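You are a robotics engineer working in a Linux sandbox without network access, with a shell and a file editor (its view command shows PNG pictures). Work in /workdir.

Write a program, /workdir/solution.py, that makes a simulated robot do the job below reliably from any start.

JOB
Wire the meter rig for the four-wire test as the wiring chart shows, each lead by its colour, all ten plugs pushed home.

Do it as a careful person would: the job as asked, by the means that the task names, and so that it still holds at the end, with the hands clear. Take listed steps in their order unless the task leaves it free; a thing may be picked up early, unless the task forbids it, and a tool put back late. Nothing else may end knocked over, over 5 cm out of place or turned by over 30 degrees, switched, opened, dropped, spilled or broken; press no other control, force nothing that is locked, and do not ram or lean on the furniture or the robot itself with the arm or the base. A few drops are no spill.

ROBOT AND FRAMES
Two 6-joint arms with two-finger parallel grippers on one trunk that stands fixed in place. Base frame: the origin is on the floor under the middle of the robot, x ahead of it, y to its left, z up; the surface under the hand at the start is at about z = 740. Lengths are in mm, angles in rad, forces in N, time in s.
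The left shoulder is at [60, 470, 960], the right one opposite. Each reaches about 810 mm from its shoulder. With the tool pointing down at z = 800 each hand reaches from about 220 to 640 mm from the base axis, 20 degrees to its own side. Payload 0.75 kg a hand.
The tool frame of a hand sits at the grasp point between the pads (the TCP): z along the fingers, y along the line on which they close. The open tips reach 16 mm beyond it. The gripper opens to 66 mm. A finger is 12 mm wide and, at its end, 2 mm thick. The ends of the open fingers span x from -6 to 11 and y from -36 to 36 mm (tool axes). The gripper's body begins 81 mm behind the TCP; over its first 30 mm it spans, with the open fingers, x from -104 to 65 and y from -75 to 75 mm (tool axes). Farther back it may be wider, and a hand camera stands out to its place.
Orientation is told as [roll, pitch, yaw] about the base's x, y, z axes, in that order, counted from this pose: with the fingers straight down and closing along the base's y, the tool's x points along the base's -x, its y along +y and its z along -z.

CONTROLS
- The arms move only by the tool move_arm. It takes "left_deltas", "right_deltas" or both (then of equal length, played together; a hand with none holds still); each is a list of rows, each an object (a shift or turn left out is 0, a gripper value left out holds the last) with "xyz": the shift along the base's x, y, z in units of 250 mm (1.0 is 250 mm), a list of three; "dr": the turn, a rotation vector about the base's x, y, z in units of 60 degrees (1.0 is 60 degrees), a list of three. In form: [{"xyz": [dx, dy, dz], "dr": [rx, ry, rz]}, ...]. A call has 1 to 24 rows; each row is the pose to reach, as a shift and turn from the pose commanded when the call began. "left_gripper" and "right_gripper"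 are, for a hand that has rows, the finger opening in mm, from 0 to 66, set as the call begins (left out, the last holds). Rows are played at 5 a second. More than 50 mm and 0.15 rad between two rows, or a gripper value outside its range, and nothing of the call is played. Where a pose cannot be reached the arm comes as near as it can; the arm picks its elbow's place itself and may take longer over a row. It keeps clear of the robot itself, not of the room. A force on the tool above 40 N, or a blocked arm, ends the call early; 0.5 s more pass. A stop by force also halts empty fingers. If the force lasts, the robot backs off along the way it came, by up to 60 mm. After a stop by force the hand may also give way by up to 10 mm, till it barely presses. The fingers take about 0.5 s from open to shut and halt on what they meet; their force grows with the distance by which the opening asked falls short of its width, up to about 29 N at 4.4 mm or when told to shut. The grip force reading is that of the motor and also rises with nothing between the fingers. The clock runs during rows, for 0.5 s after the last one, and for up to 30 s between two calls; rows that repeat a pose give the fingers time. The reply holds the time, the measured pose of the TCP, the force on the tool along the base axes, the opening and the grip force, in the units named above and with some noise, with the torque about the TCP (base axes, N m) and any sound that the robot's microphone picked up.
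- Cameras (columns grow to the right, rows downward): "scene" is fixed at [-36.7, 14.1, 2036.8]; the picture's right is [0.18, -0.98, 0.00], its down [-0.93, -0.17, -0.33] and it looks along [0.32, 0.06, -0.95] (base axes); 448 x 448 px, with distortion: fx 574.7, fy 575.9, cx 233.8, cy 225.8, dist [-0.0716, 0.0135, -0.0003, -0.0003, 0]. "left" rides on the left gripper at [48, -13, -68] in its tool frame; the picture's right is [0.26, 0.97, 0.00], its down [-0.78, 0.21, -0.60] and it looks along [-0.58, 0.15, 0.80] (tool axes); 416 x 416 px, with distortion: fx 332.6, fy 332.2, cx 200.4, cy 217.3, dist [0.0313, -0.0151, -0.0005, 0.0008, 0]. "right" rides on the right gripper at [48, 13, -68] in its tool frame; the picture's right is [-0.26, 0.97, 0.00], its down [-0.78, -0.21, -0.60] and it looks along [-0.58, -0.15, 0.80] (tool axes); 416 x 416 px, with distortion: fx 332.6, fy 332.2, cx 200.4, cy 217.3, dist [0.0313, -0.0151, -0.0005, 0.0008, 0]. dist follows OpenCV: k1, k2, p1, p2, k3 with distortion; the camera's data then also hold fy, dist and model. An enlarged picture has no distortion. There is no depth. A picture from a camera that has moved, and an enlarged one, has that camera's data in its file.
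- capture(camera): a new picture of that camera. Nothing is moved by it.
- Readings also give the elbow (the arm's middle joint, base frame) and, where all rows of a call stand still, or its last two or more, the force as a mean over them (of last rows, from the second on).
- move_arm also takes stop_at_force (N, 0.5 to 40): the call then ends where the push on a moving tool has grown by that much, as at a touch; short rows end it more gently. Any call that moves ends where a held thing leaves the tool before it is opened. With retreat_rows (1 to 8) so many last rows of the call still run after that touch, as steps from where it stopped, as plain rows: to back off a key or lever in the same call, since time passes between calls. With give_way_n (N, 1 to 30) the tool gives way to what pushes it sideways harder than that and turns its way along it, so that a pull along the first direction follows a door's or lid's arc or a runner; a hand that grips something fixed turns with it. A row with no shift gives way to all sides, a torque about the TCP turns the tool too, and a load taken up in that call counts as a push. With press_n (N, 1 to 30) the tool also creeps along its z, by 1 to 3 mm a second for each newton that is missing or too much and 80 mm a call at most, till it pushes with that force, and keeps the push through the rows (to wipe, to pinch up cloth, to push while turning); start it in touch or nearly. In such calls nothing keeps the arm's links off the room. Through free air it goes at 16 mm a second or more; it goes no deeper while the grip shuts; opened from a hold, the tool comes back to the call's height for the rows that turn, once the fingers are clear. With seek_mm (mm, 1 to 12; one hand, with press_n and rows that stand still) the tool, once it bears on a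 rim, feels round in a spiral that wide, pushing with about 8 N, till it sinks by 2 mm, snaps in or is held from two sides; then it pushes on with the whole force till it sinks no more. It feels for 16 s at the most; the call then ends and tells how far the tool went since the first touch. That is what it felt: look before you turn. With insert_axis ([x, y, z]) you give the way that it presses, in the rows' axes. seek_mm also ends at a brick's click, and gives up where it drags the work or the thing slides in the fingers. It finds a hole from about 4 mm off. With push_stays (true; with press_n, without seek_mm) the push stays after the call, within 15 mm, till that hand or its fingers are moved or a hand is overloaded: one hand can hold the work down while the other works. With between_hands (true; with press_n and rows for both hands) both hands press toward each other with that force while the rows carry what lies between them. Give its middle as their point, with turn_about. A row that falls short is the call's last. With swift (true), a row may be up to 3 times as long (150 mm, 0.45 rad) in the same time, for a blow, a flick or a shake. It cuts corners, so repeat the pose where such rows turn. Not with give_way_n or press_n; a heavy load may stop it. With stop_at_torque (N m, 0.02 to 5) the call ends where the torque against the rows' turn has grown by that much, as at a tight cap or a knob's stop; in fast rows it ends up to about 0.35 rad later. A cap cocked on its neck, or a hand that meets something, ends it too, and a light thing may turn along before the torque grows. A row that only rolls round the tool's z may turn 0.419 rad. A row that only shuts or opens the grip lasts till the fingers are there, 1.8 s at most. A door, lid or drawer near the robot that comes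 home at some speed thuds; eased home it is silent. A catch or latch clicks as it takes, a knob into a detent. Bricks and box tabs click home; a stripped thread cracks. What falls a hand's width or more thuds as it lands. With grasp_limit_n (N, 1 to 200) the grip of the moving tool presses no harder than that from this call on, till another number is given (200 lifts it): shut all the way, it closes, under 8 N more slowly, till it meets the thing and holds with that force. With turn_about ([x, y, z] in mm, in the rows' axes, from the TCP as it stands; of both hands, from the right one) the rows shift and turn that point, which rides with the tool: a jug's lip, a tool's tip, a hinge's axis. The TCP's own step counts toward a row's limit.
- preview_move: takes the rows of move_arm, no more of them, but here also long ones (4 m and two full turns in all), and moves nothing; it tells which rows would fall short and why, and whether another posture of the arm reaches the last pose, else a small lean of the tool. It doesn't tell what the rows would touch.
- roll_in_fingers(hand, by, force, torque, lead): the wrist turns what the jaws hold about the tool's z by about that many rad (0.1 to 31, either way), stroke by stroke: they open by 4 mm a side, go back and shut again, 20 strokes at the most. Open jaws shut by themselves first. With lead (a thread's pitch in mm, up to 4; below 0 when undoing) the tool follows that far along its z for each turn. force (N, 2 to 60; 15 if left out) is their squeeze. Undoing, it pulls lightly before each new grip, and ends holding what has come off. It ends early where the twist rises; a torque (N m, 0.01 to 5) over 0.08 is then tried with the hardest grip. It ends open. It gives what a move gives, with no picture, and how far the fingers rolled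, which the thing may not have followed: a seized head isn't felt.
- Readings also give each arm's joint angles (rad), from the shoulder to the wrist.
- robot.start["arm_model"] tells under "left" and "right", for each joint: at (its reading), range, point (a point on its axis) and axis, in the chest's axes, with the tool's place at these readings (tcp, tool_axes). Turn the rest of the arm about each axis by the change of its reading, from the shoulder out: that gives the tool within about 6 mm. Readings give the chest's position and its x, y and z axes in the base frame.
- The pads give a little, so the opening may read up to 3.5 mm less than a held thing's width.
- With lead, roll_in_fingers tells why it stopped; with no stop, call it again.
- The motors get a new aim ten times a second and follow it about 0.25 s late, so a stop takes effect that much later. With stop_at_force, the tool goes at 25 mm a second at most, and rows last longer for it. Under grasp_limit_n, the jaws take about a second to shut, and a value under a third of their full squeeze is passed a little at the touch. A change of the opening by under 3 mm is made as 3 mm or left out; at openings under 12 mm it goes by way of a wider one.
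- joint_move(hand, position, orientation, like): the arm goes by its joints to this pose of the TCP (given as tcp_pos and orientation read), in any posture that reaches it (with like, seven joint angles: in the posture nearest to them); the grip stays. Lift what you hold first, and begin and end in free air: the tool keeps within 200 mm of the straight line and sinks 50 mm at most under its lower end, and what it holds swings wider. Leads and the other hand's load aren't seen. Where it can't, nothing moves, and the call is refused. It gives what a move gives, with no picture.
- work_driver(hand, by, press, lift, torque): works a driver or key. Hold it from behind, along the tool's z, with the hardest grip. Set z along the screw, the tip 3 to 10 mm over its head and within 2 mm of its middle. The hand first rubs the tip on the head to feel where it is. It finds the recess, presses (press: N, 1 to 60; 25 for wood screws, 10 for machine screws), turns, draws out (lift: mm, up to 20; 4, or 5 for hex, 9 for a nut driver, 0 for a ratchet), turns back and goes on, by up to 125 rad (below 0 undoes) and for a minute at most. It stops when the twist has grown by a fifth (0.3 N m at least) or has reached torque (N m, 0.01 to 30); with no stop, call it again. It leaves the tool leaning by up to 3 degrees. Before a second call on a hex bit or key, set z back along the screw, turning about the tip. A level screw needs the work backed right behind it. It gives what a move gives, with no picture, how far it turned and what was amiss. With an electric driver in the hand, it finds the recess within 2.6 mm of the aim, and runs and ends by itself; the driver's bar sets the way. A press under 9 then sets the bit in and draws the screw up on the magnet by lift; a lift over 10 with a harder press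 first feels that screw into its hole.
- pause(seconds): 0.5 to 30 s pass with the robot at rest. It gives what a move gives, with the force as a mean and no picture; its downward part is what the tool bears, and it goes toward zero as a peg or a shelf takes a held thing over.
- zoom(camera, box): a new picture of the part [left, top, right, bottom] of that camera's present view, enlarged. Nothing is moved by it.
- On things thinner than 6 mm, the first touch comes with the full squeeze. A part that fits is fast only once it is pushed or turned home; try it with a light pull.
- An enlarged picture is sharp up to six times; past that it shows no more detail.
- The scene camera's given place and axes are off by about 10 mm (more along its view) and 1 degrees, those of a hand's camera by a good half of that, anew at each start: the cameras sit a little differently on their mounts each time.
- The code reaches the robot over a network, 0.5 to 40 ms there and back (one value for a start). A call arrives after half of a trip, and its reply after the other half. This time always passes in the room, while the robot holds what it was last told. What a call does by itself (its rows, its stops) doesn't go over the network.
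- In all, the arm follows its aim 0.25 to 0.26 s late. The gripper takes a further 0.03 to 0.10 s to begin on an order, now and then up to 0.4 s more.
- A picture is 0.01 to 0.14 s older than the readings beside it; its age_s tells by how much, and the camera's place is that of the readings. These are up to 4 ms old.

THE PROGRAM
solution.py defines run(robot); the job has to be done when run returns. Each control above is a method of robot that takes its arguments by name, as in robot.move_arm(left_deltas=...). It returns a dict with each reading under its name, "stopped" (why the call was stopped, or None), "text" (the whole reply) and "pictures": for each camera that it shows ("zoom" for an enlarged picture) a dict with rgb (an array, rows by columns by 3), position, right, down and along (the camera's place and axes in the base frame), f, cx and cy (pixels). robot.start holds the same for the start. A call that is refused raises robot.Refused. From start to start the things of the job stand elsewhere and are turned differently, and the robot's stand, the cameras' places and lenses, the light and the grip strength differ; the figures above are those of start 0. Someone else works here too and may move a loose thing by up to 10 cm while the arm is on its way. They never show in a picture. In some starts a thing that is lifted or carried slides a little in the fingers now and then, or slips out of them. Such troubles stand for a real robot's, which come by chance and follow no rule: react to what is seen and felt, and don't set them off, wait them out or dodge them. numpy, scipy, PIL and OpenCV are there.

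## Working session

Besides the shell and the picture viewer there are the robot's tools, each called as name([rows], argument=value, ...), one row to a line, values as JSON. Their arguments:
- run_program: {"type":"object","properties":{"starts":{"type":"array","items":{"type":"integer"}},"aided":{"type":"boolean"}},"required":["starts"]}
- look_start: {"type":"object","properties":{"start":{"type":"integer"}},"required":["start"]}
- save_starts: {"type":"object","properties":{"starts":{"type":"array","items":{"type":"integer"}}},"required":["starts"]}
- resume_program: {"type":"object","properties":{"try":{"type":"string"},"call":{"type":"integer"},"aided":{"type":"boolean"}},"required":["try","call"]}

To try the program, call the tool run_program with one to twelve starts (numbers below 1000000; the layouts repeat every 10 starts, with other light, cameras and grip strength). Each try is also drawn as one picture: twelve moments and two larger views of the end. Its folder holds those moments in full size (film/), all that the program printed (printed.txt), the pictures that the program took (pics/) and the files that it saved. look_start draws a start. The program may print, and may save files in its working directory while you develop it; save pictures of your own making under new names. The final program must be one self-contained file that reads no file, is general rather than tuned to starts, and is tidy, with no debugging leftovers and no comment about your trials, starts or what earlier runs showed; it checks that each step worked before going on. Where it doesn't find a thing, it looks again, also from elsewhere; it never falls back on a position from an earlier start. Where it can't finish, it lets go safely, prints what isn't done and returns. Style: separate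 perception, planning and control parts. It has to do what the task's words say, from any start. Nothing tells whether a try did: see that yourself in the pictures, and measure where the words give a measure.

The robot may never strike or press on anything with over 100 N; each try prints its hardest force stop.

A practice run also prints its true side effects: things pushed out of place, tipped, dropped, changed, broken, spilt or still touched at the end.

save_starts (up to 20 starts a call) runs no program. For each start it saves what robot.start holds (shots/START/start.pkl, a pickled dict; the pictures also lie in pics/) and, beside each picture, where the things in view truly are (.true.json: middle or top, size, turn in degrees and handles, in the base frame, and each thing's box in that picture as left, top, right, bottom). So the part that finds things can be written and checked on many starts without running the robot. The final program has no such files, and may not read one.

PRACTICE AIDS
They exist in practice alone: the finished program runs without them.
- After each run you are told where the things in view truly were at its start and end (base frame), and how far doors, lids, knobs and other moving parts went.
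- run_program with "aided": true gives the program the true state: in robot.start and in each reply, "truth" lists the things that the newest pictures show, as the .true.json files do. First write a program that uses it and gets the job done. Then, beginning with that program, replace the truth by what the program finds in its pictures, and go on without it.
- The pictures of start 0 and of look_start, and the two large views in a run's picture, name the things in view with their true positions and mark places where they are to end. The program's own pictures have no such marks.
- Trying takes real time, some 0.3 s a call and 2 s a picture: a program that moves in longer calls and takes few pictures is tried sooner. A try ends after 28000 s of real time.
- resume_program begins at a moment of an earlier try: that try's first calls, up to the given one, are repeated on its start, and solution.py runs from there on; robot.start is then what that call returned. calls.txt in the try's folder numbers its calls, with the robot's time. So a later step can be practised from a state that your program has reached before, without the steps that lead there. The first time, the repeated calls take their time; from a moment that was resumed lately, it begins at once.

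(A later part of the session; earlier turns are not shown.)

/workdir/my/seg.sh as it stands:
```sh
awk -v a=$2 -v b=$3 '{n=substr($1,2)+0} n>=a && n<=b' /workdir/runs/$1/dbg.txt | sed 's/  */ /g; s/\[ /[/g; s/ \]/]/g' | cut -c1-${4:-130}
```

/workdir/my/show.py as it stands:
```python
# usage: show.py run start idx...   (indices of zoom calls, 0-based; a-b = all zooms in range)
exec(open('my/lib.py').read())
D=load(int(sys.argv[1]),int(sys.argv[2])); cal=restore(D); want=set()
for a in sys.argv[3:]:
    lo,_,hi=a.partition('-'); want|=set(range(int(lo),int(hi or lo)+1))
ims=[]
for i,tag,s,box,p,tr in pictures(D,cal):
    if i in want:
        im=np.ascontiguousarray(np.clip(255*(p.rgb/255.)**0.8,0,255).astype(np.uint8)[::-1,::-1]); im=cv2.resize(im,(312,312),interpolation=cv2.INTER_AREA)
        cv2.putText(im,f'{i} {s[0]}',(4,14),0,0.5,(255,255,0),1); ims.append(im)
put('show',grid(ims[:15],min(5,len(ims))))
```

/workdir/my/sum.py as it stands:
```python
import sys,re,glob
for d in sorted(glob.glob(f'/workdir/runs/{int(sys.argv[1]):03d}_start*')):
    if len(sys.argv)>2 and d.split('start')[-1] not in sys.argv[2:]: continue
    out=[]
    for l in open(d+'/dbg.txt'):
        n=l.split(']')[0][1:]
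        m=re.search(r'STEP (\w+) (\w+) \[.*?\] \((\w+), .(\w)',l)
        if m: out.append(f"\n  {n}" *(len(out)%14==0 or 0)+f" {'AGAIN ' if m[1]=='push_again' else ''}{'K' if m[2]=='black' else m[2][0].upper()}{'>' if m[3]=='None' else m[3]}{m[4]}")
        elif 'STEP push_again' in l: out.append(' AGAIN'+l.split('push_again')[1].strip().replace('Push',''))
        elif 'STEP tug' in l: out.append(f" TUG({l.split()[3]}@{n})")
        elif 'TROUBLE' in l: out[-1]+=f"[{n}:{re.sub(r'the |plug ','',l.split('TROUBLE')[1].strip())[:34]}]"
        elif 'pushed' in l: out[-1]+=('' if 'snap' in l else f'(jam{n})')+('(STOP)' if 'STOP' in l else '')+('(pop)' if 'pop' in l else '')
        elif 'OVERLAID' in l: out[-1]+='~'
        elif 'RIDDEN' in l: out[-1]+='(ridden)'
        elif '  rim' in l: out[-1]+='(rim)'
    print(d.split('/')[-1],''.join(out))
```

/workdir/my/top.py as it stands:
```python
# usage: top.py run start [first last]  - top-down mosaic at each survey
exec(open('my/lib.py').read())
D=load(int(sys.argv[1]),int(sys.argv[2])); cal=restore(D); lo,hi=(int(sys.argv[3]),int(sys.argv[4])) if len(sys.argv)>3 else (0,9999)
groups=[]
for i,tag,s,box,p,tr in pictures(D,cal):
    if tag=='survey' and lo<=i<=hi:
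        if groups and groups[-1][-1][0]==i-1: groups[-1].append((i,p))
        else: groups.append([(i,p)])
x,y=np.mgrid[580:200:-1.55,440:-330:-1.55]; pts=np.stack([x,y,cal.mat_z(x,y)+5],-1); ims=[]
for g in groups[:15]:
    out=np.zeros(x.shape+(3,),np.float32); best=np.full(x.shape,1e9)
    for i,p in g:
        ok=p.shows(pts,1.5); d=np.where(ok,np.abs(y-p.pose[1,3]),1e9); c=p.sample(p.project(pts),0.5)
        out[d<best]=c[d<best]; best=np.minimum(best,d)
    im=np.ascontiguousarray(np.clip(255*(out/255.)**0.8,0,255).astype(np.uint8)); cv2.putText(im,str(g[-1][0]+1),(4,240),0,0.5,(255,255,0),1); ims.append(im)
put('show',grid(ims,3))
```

run_program(starts=[31,32,38,30], aided=true)

```text
start 31: the program ran to its end; ended at 1357 s after 1332 calls; force stops 0; side effects: none; picture: runs/032_start31/film.png
truly, at the start (base frame, mm): black patch lead middle [334.0, 277.0, 742.0]; black plug middle [459.0, 277.0, 746.0], turned -105.0 degrees; black plug middle [443.0, 215.0, 746.0], turned -105.0 degrees; red patch lead middle [301.0, 11.0, 744.0]; red plug middle [430.0, -5.0, 746.0], turned -110.0 degrees; red plug middle [399.0, -61.0, 746.0], turned -112.0 degrees; yellow patch lead middle [334.0, -150.0, 742.0]; yellow plug middle [459.0, -162.0, 746.0], turned -110.0 degrees; yellow plug middle [436.0, -222.0, 746.0], turned -110.0 degrees; green patch lead middle [359.0, 362.0, 742.0]; green plug middle [479.0, 400.0, 746.0], turned -87.0 degrees; green plug middle [482.0, 336.0, 746.0], turned -87.0 degrees; blue patch lead middle [295.0, 38.0, 744.0]; blue plug middle [381.0, 127.0, 746.0], turned -57.0 degrees; blue plug middle [415.0, 76.0, 746.0], turned -61.0 degrees; steel bridge middle [355.0, -435.0, 745.0], turned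 -86.0 degrees
truly, at the end (base frame, mm): black patch lead middle [442.0, 153.0, 776.0]; black plug middle [502.0, -9.0, 774.0], turned -90.0 degrees; black plug middle [502.0, 315.0, 774.0], turned -89.0 degrees; red patch lead middle [396.0, 206.0, 762.0]; red plug middle [502.0, 275.0, 774.0], turned -90.0 degrees; red plug middle [502.0, 213.0, 774.0], turned -90.0 degrees; yellow patch lead middle [383.0, 143.0, 756.0]; yellow plug middle [502.0, 173.0, 774.0], turned -90.0 degrees; yellow plug middle [502.0, 111.0, 774.0], turned -90.0 degrees; green patch lead middle [388.0, 11.0, 760.0]; green plug middle [502.0, 71.0, 774.0], turned -92.0 degrees; green plug middle [502.0, -71.0, 774.0], turned -90.0 degrees; blue patch lead middle [389.0, -53.0, 758.0]; blue plug middle [502.0, -111.0, 774.0], turned 90.0 degrees; blue plug middle [501.0, 31.0, 774.0], turned 90.0 degrees; steel bridge middle [355.0, -435.0, 745.0], turned -86.0 degrees
Letting go, for the yellow plug is not in the fingers.
Letting go, for the fingers do not get down to the black plug.
All ten plugs are home.
cpu 174

start 32: the program ran to its end; ended at 1893 s after 1759 calls; force stops 0; side effects: none; picture: runs/032_start32/film.png
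truly, at the start (base frame, mm): black patch lead middle [312.0, 97.0, 743.0]; black plug middle [408.0, 177.0, 746.0], turned -62.0 degrees; black plug middle [436.0, 120.0, 746.0], turned -71.0 degrees; red patch lead middle [280.0, -132.0, 742.0]; red plug middle [377.0, -53.0, 746.0], turned -66.0 degrees; red plug middle [404.0, -112.0, 746.0], turned -66.0 degrees; yellow patch lead middle [362.0, -91.0, 747.0]; yellow plug middle [486.0, -104.0, 746.0], turned -113.0 degrees; yellow plug middle [461.0, -163.0, 746.0], turned -113.0 degrees; green patch lead middle [337.0, 279.0, 742.0]; green plug middle [451.0, 331.0, 746.0], turned -80.0 degrees; green plug middle [462.0, 268.0, 746.0], turned -80.0 degrees; blue patch lead middle [296.0, 20.0, 743.0]; blue plug middle [414.0, 56.0, 746.0], turned -87.0 degrees; blue plug middle [420.0, -7.0, 746.0], turned -89.0 degrees
truly, at the end (base frame, mm): black patch lead middle [434.0, 92.0, 766.0]; black plug middle [502.0, -59.0, 774.0], turned -89.0 degrees; black plug middle [502.0, 265.0, 774.0], turned -89.0 degrees; red patch lead middle [383.0, 187.0, 758.0]; red plug middle [502.0, 225.0, 774.0], turned -90.0 degrees; red plug middle [502.0, 163.0, 774.0], turned -90.0 degrees; yellow patch lead middle [421.0, 32.0, 759.0]; yellow plug middle [502.0, 123.0, 774.0], turned -90.0 degrees; yellow plug middle [502.0, 61.0, 774.0], turned -91.0 degrees; green patch lead middle [400.0, -54.0, 762.0]; green plug middle [502.0, -121.0, 774.0], turned -90.0 degrees; green plug middle [502.0, 21.0, 774.0], turned -91.0 degrees; blue patch lead middle [449.0, -84.0, 766.0]; blue plug middle [502.0, -160.0, 774.0], turned 87.0 degrees; blue plug middle [501.0, -19.0, 774.0], turned -89.0 degrees; steel bridge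 middle [355.0, -485.0, 745.0], turned -86.0 degrees
Letting go, for the fingers do not get down to the blue plug.
Letting go, for the fingers do not get down to the blue plug.
Letting go, for the blue plug lies under a lead that is plugged in.
Letting go, for something holds the left hand back.
Letting go, for the blue plug lies under a lead that is plugged in.
Letting go, for something holds the left hand back.
All ten plugs are home.
cpu 234

start 38: the program ran to its end; ended at 1228 s after 1288 calls; force stops 1, the hardest at 40 N; side effects: none; picture: runs/032_start38/film.png
truly, at the start (base frame, mm): black patch lead middle [347.0, 202.0, 742.0]; black plug middle [462.0, 251.0, 746.0], turned -82.0 degrees; black plug middle [472.0, 188.0, 746.0], turned -82.0 degrees; red patch lead middle [316.0, -114.0, 742.0]; red plug middle [431.0, -62.0, 746.0], turned -80.0 degrees; red plug middle [441.0, -126.0, 746.0], turned -80.0 degrees; yellow patch lead middle [379.0, -222.0, 742.0]; yellow plug middle [504.0, -215.0, 746.0], turned -102.0 degrees; yellow plug middle [491.0, -277.0, 746.0], turned -102.0 degrees; green patch lead middle [371.0, 287.0, 742.0]; green plug middle [472.0, 361.0, 746.0], turned -69.0 degrees; green plug middle [495.0, 301.0, 746.0], turned -69.0 degrees; blue patch lead middle [284.0, 96.0, 742.0]; blue plug middle [410.0, 92.0, 746.0], turned -107.0 degrees; blue plug middle [391.0, 30.0, 746.0], turned -107.0 degrees
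truly, at the end (base frame, mm): black patch lead middle [428.0, 103.0, 758.0]; black plug middle [502.0, 265.0, 774.0], turned -90.0 degrees; black plug middle [502.0, -59.0, 774.0], turned -91.0 degrees; red patch lead middle [382.0, 191.0, 757.0]; red plug middle [502.0, 225.0, 774.0], turned -90.0 degrees; red plug middle [502.0, 163.0, 774.0], turned -90.0 degrees; yellow patch lead middle [386.0, 81.0, 755.0]; yellow plug middle [502.0, 123.0, 774.0], turned -90.0 degrees; yellow plug middle [502.0, 61.0, 774.0], turned -91.0 degrees; green patch lead middle [385.0, -50.0, 758.0]; green plug middle [502.0, 21.0, 774.0], turned -91.0 degrees; green plug middle [502.0, -121.0, 774.0], turned -90.0 degrees; blue patch lead middle [386.0, -85.0, 756.0]; blue plug middle [502.0, -19.0, 774.0], turned -90.0 degrees; blue plug middle [502.0, -161.0, 774.0], turned -90.0 degrees
Letting go, for the green plug did not go into its socket.
All ten plugs are home.
cpu 138

start 30: the program ran to its end; ended at 1130 s after 1146 calls; force stops 0; side effects: none; picture: runs/032_start30/film.png
truly, at the start (base frame, mm): black patch lead middle [307.0, 218.0, 744.0]; black plug middle [428.0, 198.0, 746.0], turned -111.0 degrees; black plug middle [406.0, 139.0, 746.0], turned -116.0 degrees; red patch lead middle [290.0, -97.0, 743.0]; red plug middle [404.0, -46.0, 746.0], turned -79.0 degrees; red plug middle [415.0, -107.0, 746.0], turned -84.0 degrees; yellow patch lead middle [353.0, -165.0, 742.0]; yellow plug middle [478.0, -171.0, 746.0], turned -108.0 degrees; yellow plug middle [459.0, -232.0, 746.0], turned -108.0 degrees; green patch lead middle [310.0, 281.0, 742.0]; green plug middle [416.0, 347.0, 746.0], turned -72.0 degrees; green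 plug middle [435.0, 286.0, 746.0], turned -77.0 degrees; blue patch lead middle [309.0, 12.0, 742.0]; blue plug middle [409.0, 88.0, 746.0], turned -67.0 degrees; blue plug middle [433.0, 29.0, 746.0], turned -67.0 degrees
truly, at the end (base frame, mm): black patch lead middle [443.0, 103.0, 766.0]; black plug middle [502.0, -58.0, 774.0], turned -91.0 degrees; black plug middle [502.0, 265.0, 774.0], turned -89.0 degrees; red patch lead middle [383.0, 191.0, 755.0]; red plug middle [502.0, 225.0, 774.0], turned -90.0 degrees; red plug middle [502.0, 163.0, 774.0], turned -90.0 degrees; yellow patch lead middle [384.0, 80.0, 756.0]; yellow plug middle [502.0, 123.0, 774.0], turned -90.0 degrees; yellow plug middle [502.0, 62.0, 774.0], turned -91.0 degrees; green patch lead middle [385.0, -47.0, 758.0]; green plug middle [502.0, 21.0, 774.0], turned -91.0 degrees; green plug middle [502.0, -121.0, 774.0], turned -90.0 degrees; blue patch lead middle [385.0, -84.0, 757.0]; blue plug middle [502.0, -19.0, 774.0], turned -90.0 degrees; blue plug middle [502.0, -161.0, 774.0], turned -90.0 degrees
All ten plugs are home.
cpu 152
```

```bash
cd /workdir && python3 my/sum.py 032; sed -i 's/440:-330:-1.55/490:-330:-1.65/; s/580:200:-1.55/580:175:-1.65/' my/top.py; python3 my/top.py 032 32
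```

```text
032_start30 
  130 G>l G>l K>l K>l R1l R2l Y>r Y>r~ B9r B6l K>l K7r K0l G>l
  799 G8r G5l Y>r Y3l~ Y>r Y4l
032_start31 
  130 G>l G>l~ K>l K>l R1l B>l R2l G>l G8r G5l B>l B9r B6l Y>r
  872 Y3l Y>r Y4l[991:yellow is not in fingers] Y4l~ K0l~[1099:fingers do not get down to black p] K0l K>l~ K>l K7r
032_start32 
  130 G>l G>l K>l K>l B>l Y>r~ Y3l Y>r Y4l R>r R>r B>l B>l K>l
  673 K7r K0l B>l~ B6r~(jam899)(jam930)(jam959) AGAINblue 6 right[986:fingers do not get down to blue pl] AGAINblue 6 right[999:fingers do not get down to blue pl] AGAINblue 6 right B9r~[1050:blue lies under a lead that is plu] TUG(blue@1119)[1131:something holds left hand back] B9r~[1150:blue lies under a lead that is plu] R>r R1l R2l TUG(blue@1407)[1420:something holds left hand back]
  1455 B9r~ G>l~ G>r G8r~ G5l
032_start38 
  130 G>l G>l K>l K>l~ R1l R2l(rim)(rim) B9r B6l K>l K7r K0l G>l G8r(jam843)(jam863)(STOP)(jam892)[916:green did not go into its socket] G8r
  990 G5l Y>r Y3l~ Y>r~ Y4l~
```

View /workdir/my/show.png

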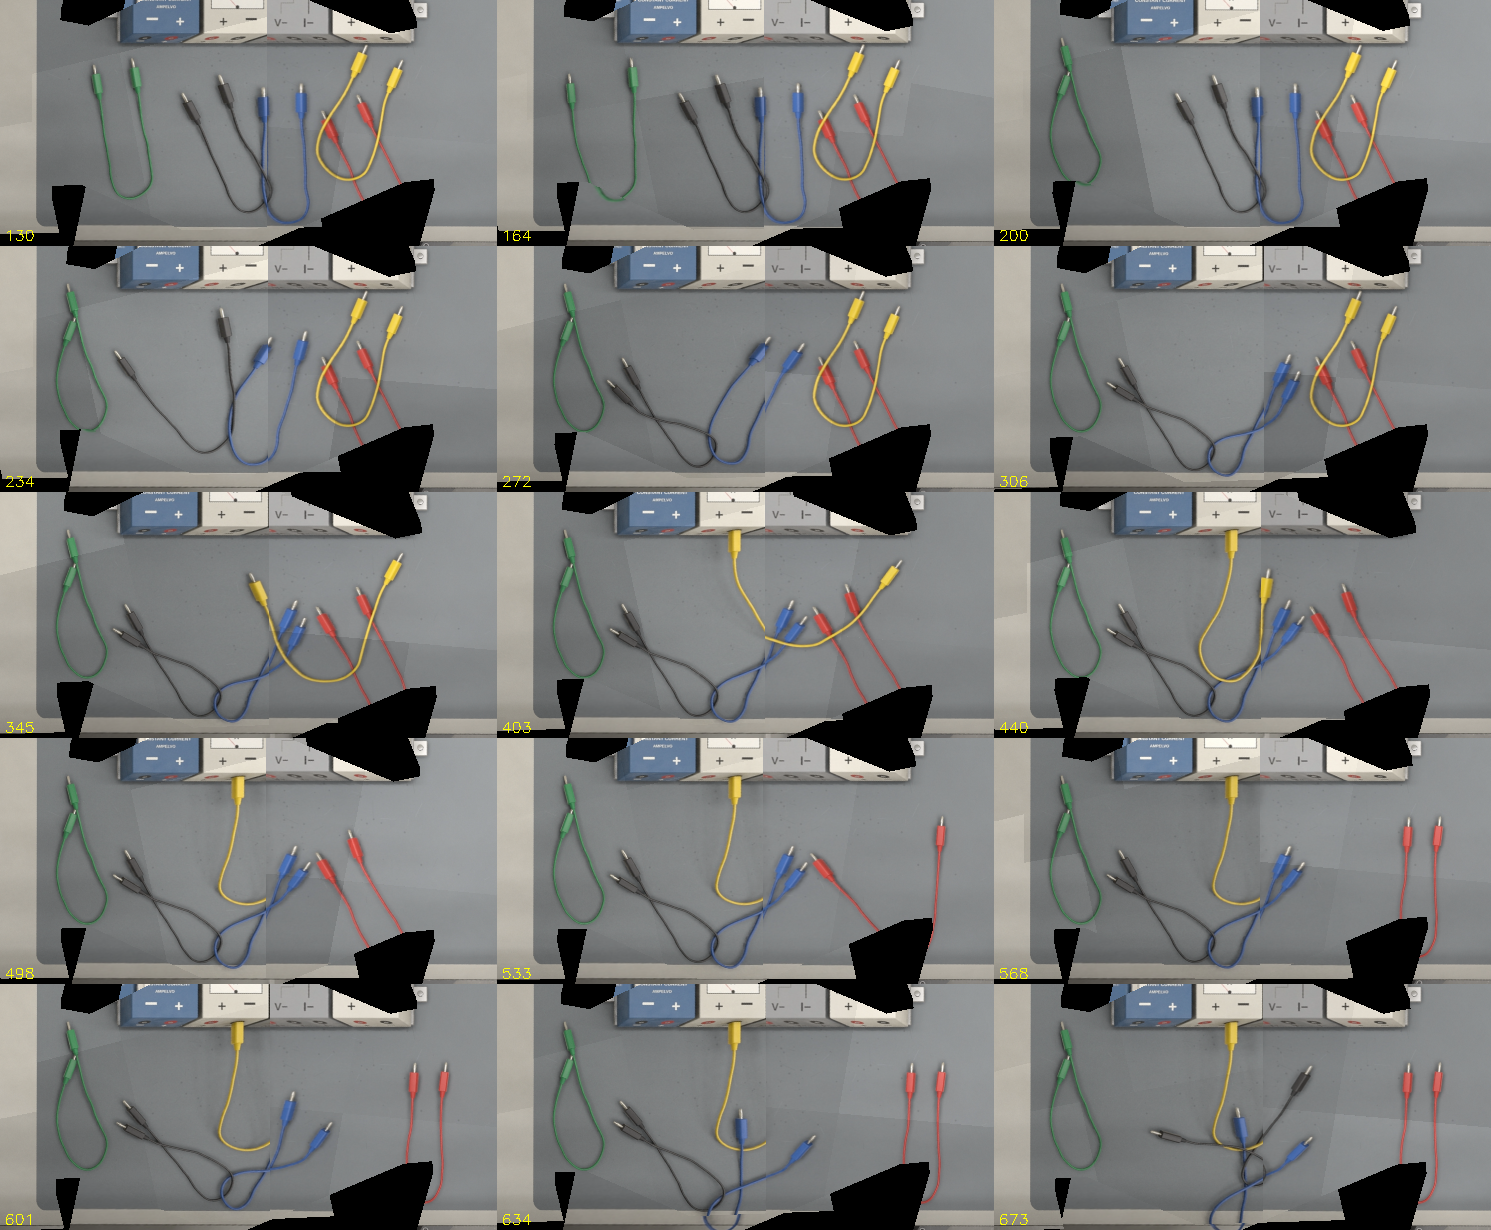

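```bash
cd /workdir && python3 my/top.py 032 32 720 2000; cp my/show.png my/a.png; sh my/seg.sh 032_start32 835 1030 150 | grep -v -e '  enter' -e drag | awk '!/ push /||(++n%5==0)' | head -60; python3 my/show.py 032 32 845-870 960-1003
```

```text
[836] loose blu(410,-56,-26;0.99) red(417,-193,-4;0.99) gre(488,371,14;0.97) red(419,-243,-6;0.97) blu(375,-18,-44;0.86) gre(440,375,-20;0.77)
[836] cross {'bla>blu': 15}
[836] STEP take_step blue [375. -18.] (6, 'right', 'right', {})
[840] lying 405 0.74 0.92 [-1.26 -0.07 0.44 1.41 0.74 -0.48]
[840] grasp [15. 0.] -25.0 False [387.64 -30.38 748.15 0.29 0.71 -44.47] OVERLAID Cover(front={'black'}, rear=set()) [-34.25 33.62 0.]
[845] down [0.19 0.34 0.78] [-10.3 -17.7 4.9]
[846] gap 10.9
[850] held (103, 0.79, array([4.65, -0.14, 3.56, 2.19, -2.85, -0.21])) 10.9
[860] held (122, 0.88, array([0.9 , 1.24, -0.91, 1.16, 1.9 , 2.61])) 11.4
[864] enter -19.3 N 0.0 [0.25 0.64] [-9.4 -10.3 3.5] T481,-17,773 p-2 w-3
[865] enter -16.9 N 0.0 [0.51 -0.23] [-9.8 -10.8 3.3] T484,-17,773 p-2 w-3
[866] enter -16.0 N 0.2 [0.24 -0.12] [-9.2 -10.5 3.9] T485,-17,773 p-1 w-3
[867] enter -16.0 N 0.8 [1.82 -0.74] [-12.2 -11.1 3.5] T485,-16,772 p0 w-5
[868] enter -14.2 N 0.9 [0.52 -0.85] [-5.9 -4.4 1.8] T486,-17,772 p0 w-5
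[869] enter -13.7 N 1.3 [-0.12 -0.73] [-8.8 -10.4 3.3] T487,-18,772 p0 w-5
[870] enter -12.9 N 1.9 [0.16 0.19] [-13.6 -8.9 2.8] T488,-18,773 p0 w-4
[871] enter -12.8 N 2.6 [0.79 0.52] [-11.9 -10.4 2.9] T488,-17,774 p0 w-5
[872] enter -11.7 N 3.1 [0.93 0.65] [-8. -7.6 8.7] T489,-17,774 p0 w-4
[873] enter -11.8 N 3.9 [1.02 0.68] [-12.8 -10. 3.2] T489,-17,774 p0 w-4
[874] enter -11.4 N 4.6 [1.28 0.44] [-14.2 -10.2 3.2] T490,-17,774 p0 w-4
[875] enter -11.1 N 5.4 [1.15 0.41] [-13.9 -9.2 2.8] T490,-17,774 p0 w-4
[876] enter -10.9 N 6.1 [1.04 0.39] [-15.5 -9.3 3.2] T491,-17,774 p1 w-4
[877] enter -10.0 N 6.6 [1.3 0.39] [-15.6 -10.8 3.8] T491,-17,774 p1 w-4
[881] push -9.3 N 10.5 [0.82 1.93 0.34 0.48] [-20.9 -11.6 1.6] 38 T492,-17,775 p2 w-4
[886] push -5.2 N 20.0 [8.25 -1.1 -0.16 0.55] [-30.4 -19. 4.6] 53 T496,-18,775 p2 w-4
[891] push -4.6 N 11.0 [-4.38 0.83 -2.25 -1.94] [-21.4 -6.4 2.7] 72 T496,-18,773 p-1 w-2
[896] push -4.1 N 14.8 [-2.17 0.71 -0.35 -1.05] [-25.2 -8.6 2.8] 77 T496,-18,775 p2 w-4
[899] pushed N 12.5 [-22.9 -12.7 -5.8] 26.8 bend 1.27 sways 14 None
[907] push -3.2 N 2.8 [0.31 -1.21 -1.23 0.25] [-13.9 -10.8 4.9] 11 T496,-17,774 p1 w-4
[912] push -3.0 N 14.0 [4.53 -3.55 -2.31 -0.82] [-25.1 -15. 7.2] 43 T496,-17,774 p0 w-4
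[917] push -2.8 N 18.1 [7.44 1.14 -1.24 0.82] [-29.2 -17.9 2.5] 52 T496,-17,775 p1 w-4
[922] push -2.1 N 2.8 [-10.19 -4.32 -2.89 -1.24] [-13.9 -0.3 8.] 59 T496,-17,774 p-1 w-4
[927] push -1.9 N 13.9 [-3.37 0.85 -1.83 -1.19] [-25. -7.1 2.8] 74 T496,-17,774 p1 w-4
[930] pushed N 12.1 [-23.2 -13.4 -5.] 27.3 bend 1.23 sways 14 None
[938] push -3.5 N 3.1 [4.11 -1.01 -1.42 0.68] [-14.4 -14.1 4.5] 5 T496,-17,774 p0 w-5
[943] push -3.3 N 12.4 [3.63 -5.44 -2.45 -0.35] [-23.7 -13.6 8.9] 42 T496,-17,773 p-1 w-4
[948] push -3.0 N 15.7 [6.64 -1.55 -2.93 0.36] [-27. -16.6 5.] 46 T496,-17,773 p-2 w-3
[953] push -2.4 N 13.1 [2.53 3.46 -3.22 -2.03] [-24.4 -12.5 0.] 50 T496,-17,773 p-2 w-3
[958] push -2.1 N 21.3 [9.25 2.33 -1.2 1.16] [-32.6 -19.2 1.1] 61 T496,-17,774 p1 w-4
[959] pushed N 5.3 [-16.6 -6.2 4.4] 18.3 bend 1.26 sways 14 None
[979] seated blue 0.99 [-5.25 0.08 -0.8 -18.64 -1.91 -3.73] 0.87
[981] STEP push_again blue 6 right
[985] high 12.0 4.004954262141155 [-10.2 -11. 3.2]
[986] high 4.0 8.277910595754975 [-3.2 -2. 13.]
[986] TROUBLE the fingers do not get down to the blue plug 
[994] STEP push_again blue 6 right
[999] high 4.0 7.930629633279409 [-0.7 -1.6 11.9]
[999] TROUBLE the fingers do not get down to the blue plug 
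[1007] STEP push_again blue 6 right
[1015] down [1.28 1.09 1.54] [-9.4 -10.5 2.6]
[1016] gap 10.9
[1025] push -5.6 N 0.6 [-2.7 2.7 -0.34 0.11] [-10.9 -7. 1.6] 14 T496,-17,774 p0 w-3
[1030] push -2.8 N 13.4 [2.23 -1.95 0.03 0.48] [-23.7 -11.9 6.2] 48 T498,-19,774 p0 w0
```

View /workdir/my/a.png

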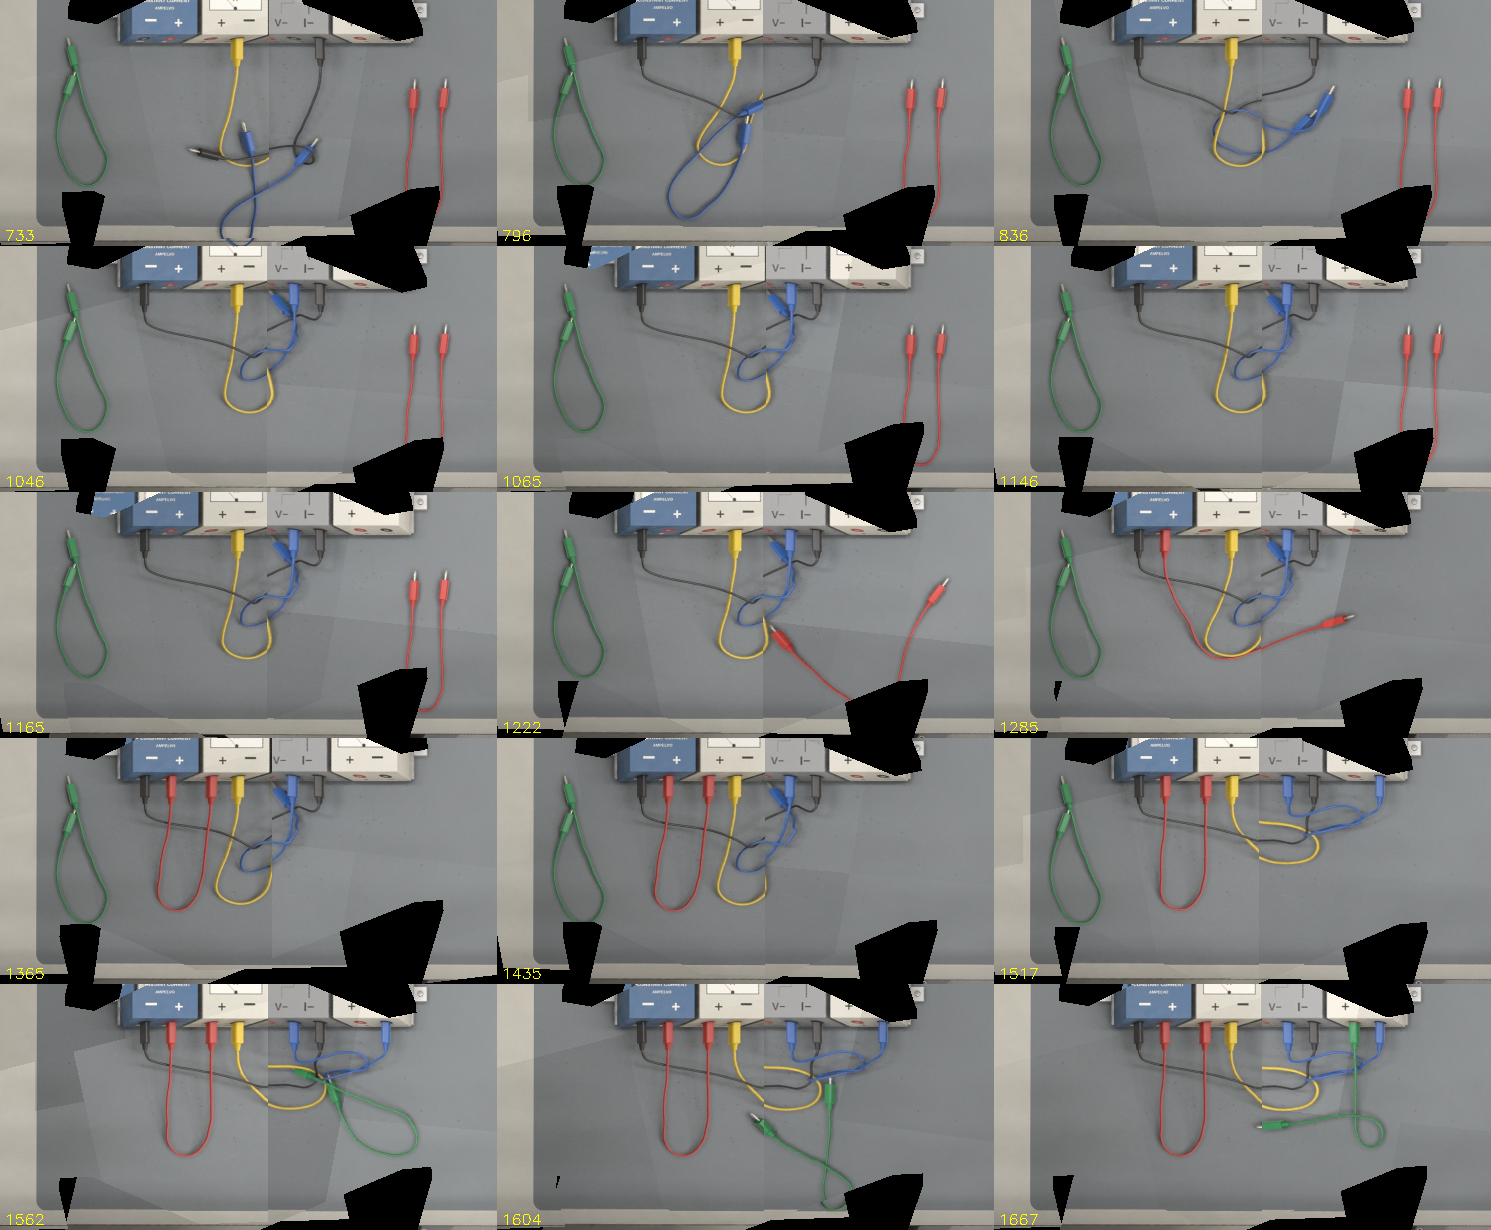

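View /workdir/my/show.png

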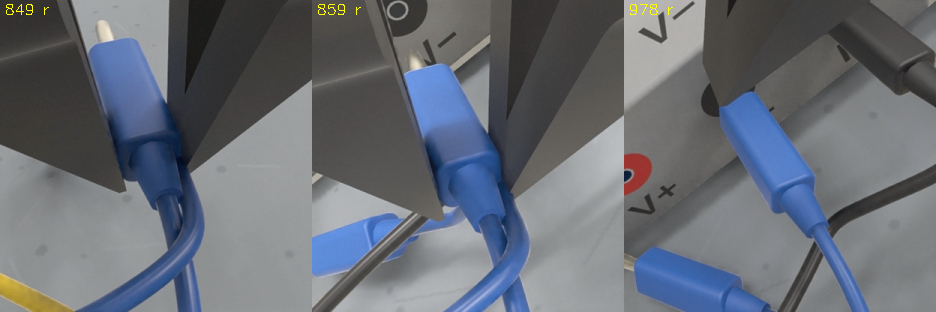

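```bash
cd /workdir && cat final.sh build.sh && wc -l src/*
```

```text
#!/bin/bash
# builds the final solution.py: src without the debug lines
cd /workdir
python3 - <<'Q'
import glob,re,ast
text='\n\n\n'.join(open(f).read().strip('\n') for f in sorted(glob.glob('src/*.py')))+'\n'
text=re.sub(r'^ *debug\w*\(.*\n','',text,flags=re.M)
assert 'debug' not in text and 'DEG' not in text
ast.parse(text); open('solution.py','w').write(text)
print(len(text.splitlines()),'lines; longest',max(map(len,text.splitlines())))
Q
#!/bin/bash
# usage: build.sh [extra files appended after src]
cd /workdir
python3 - "$@" <<'P'
import glob,sys
parts=[open(f).read().strip('\n') for f in sorted(glob.glob('src/*.py'))+sys.argv[1:]]
open('solution.py','w').write('\n\n\n'.join(parts)+'\n')
P
python3 -c "import ast;ast.parse(open('/workdir/solution.py').read())" && wc -l solution.py
    41 src/00_head.py
   131 src/10_geometry.py
   165 src/20_edges.py
   144 src/22_models.py
    93 src/24_rig.py
   139 src/30_calibration.py
   279 src/40_mat.py
    28 src/42_cords.py
    38 src/43_chart.py
   332 src/45_plan.py
   185 src/50_hand.py
   188 src/60_bench.py
   409 src/70_work.py
    17 src/80_run.py
  2189 total
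```

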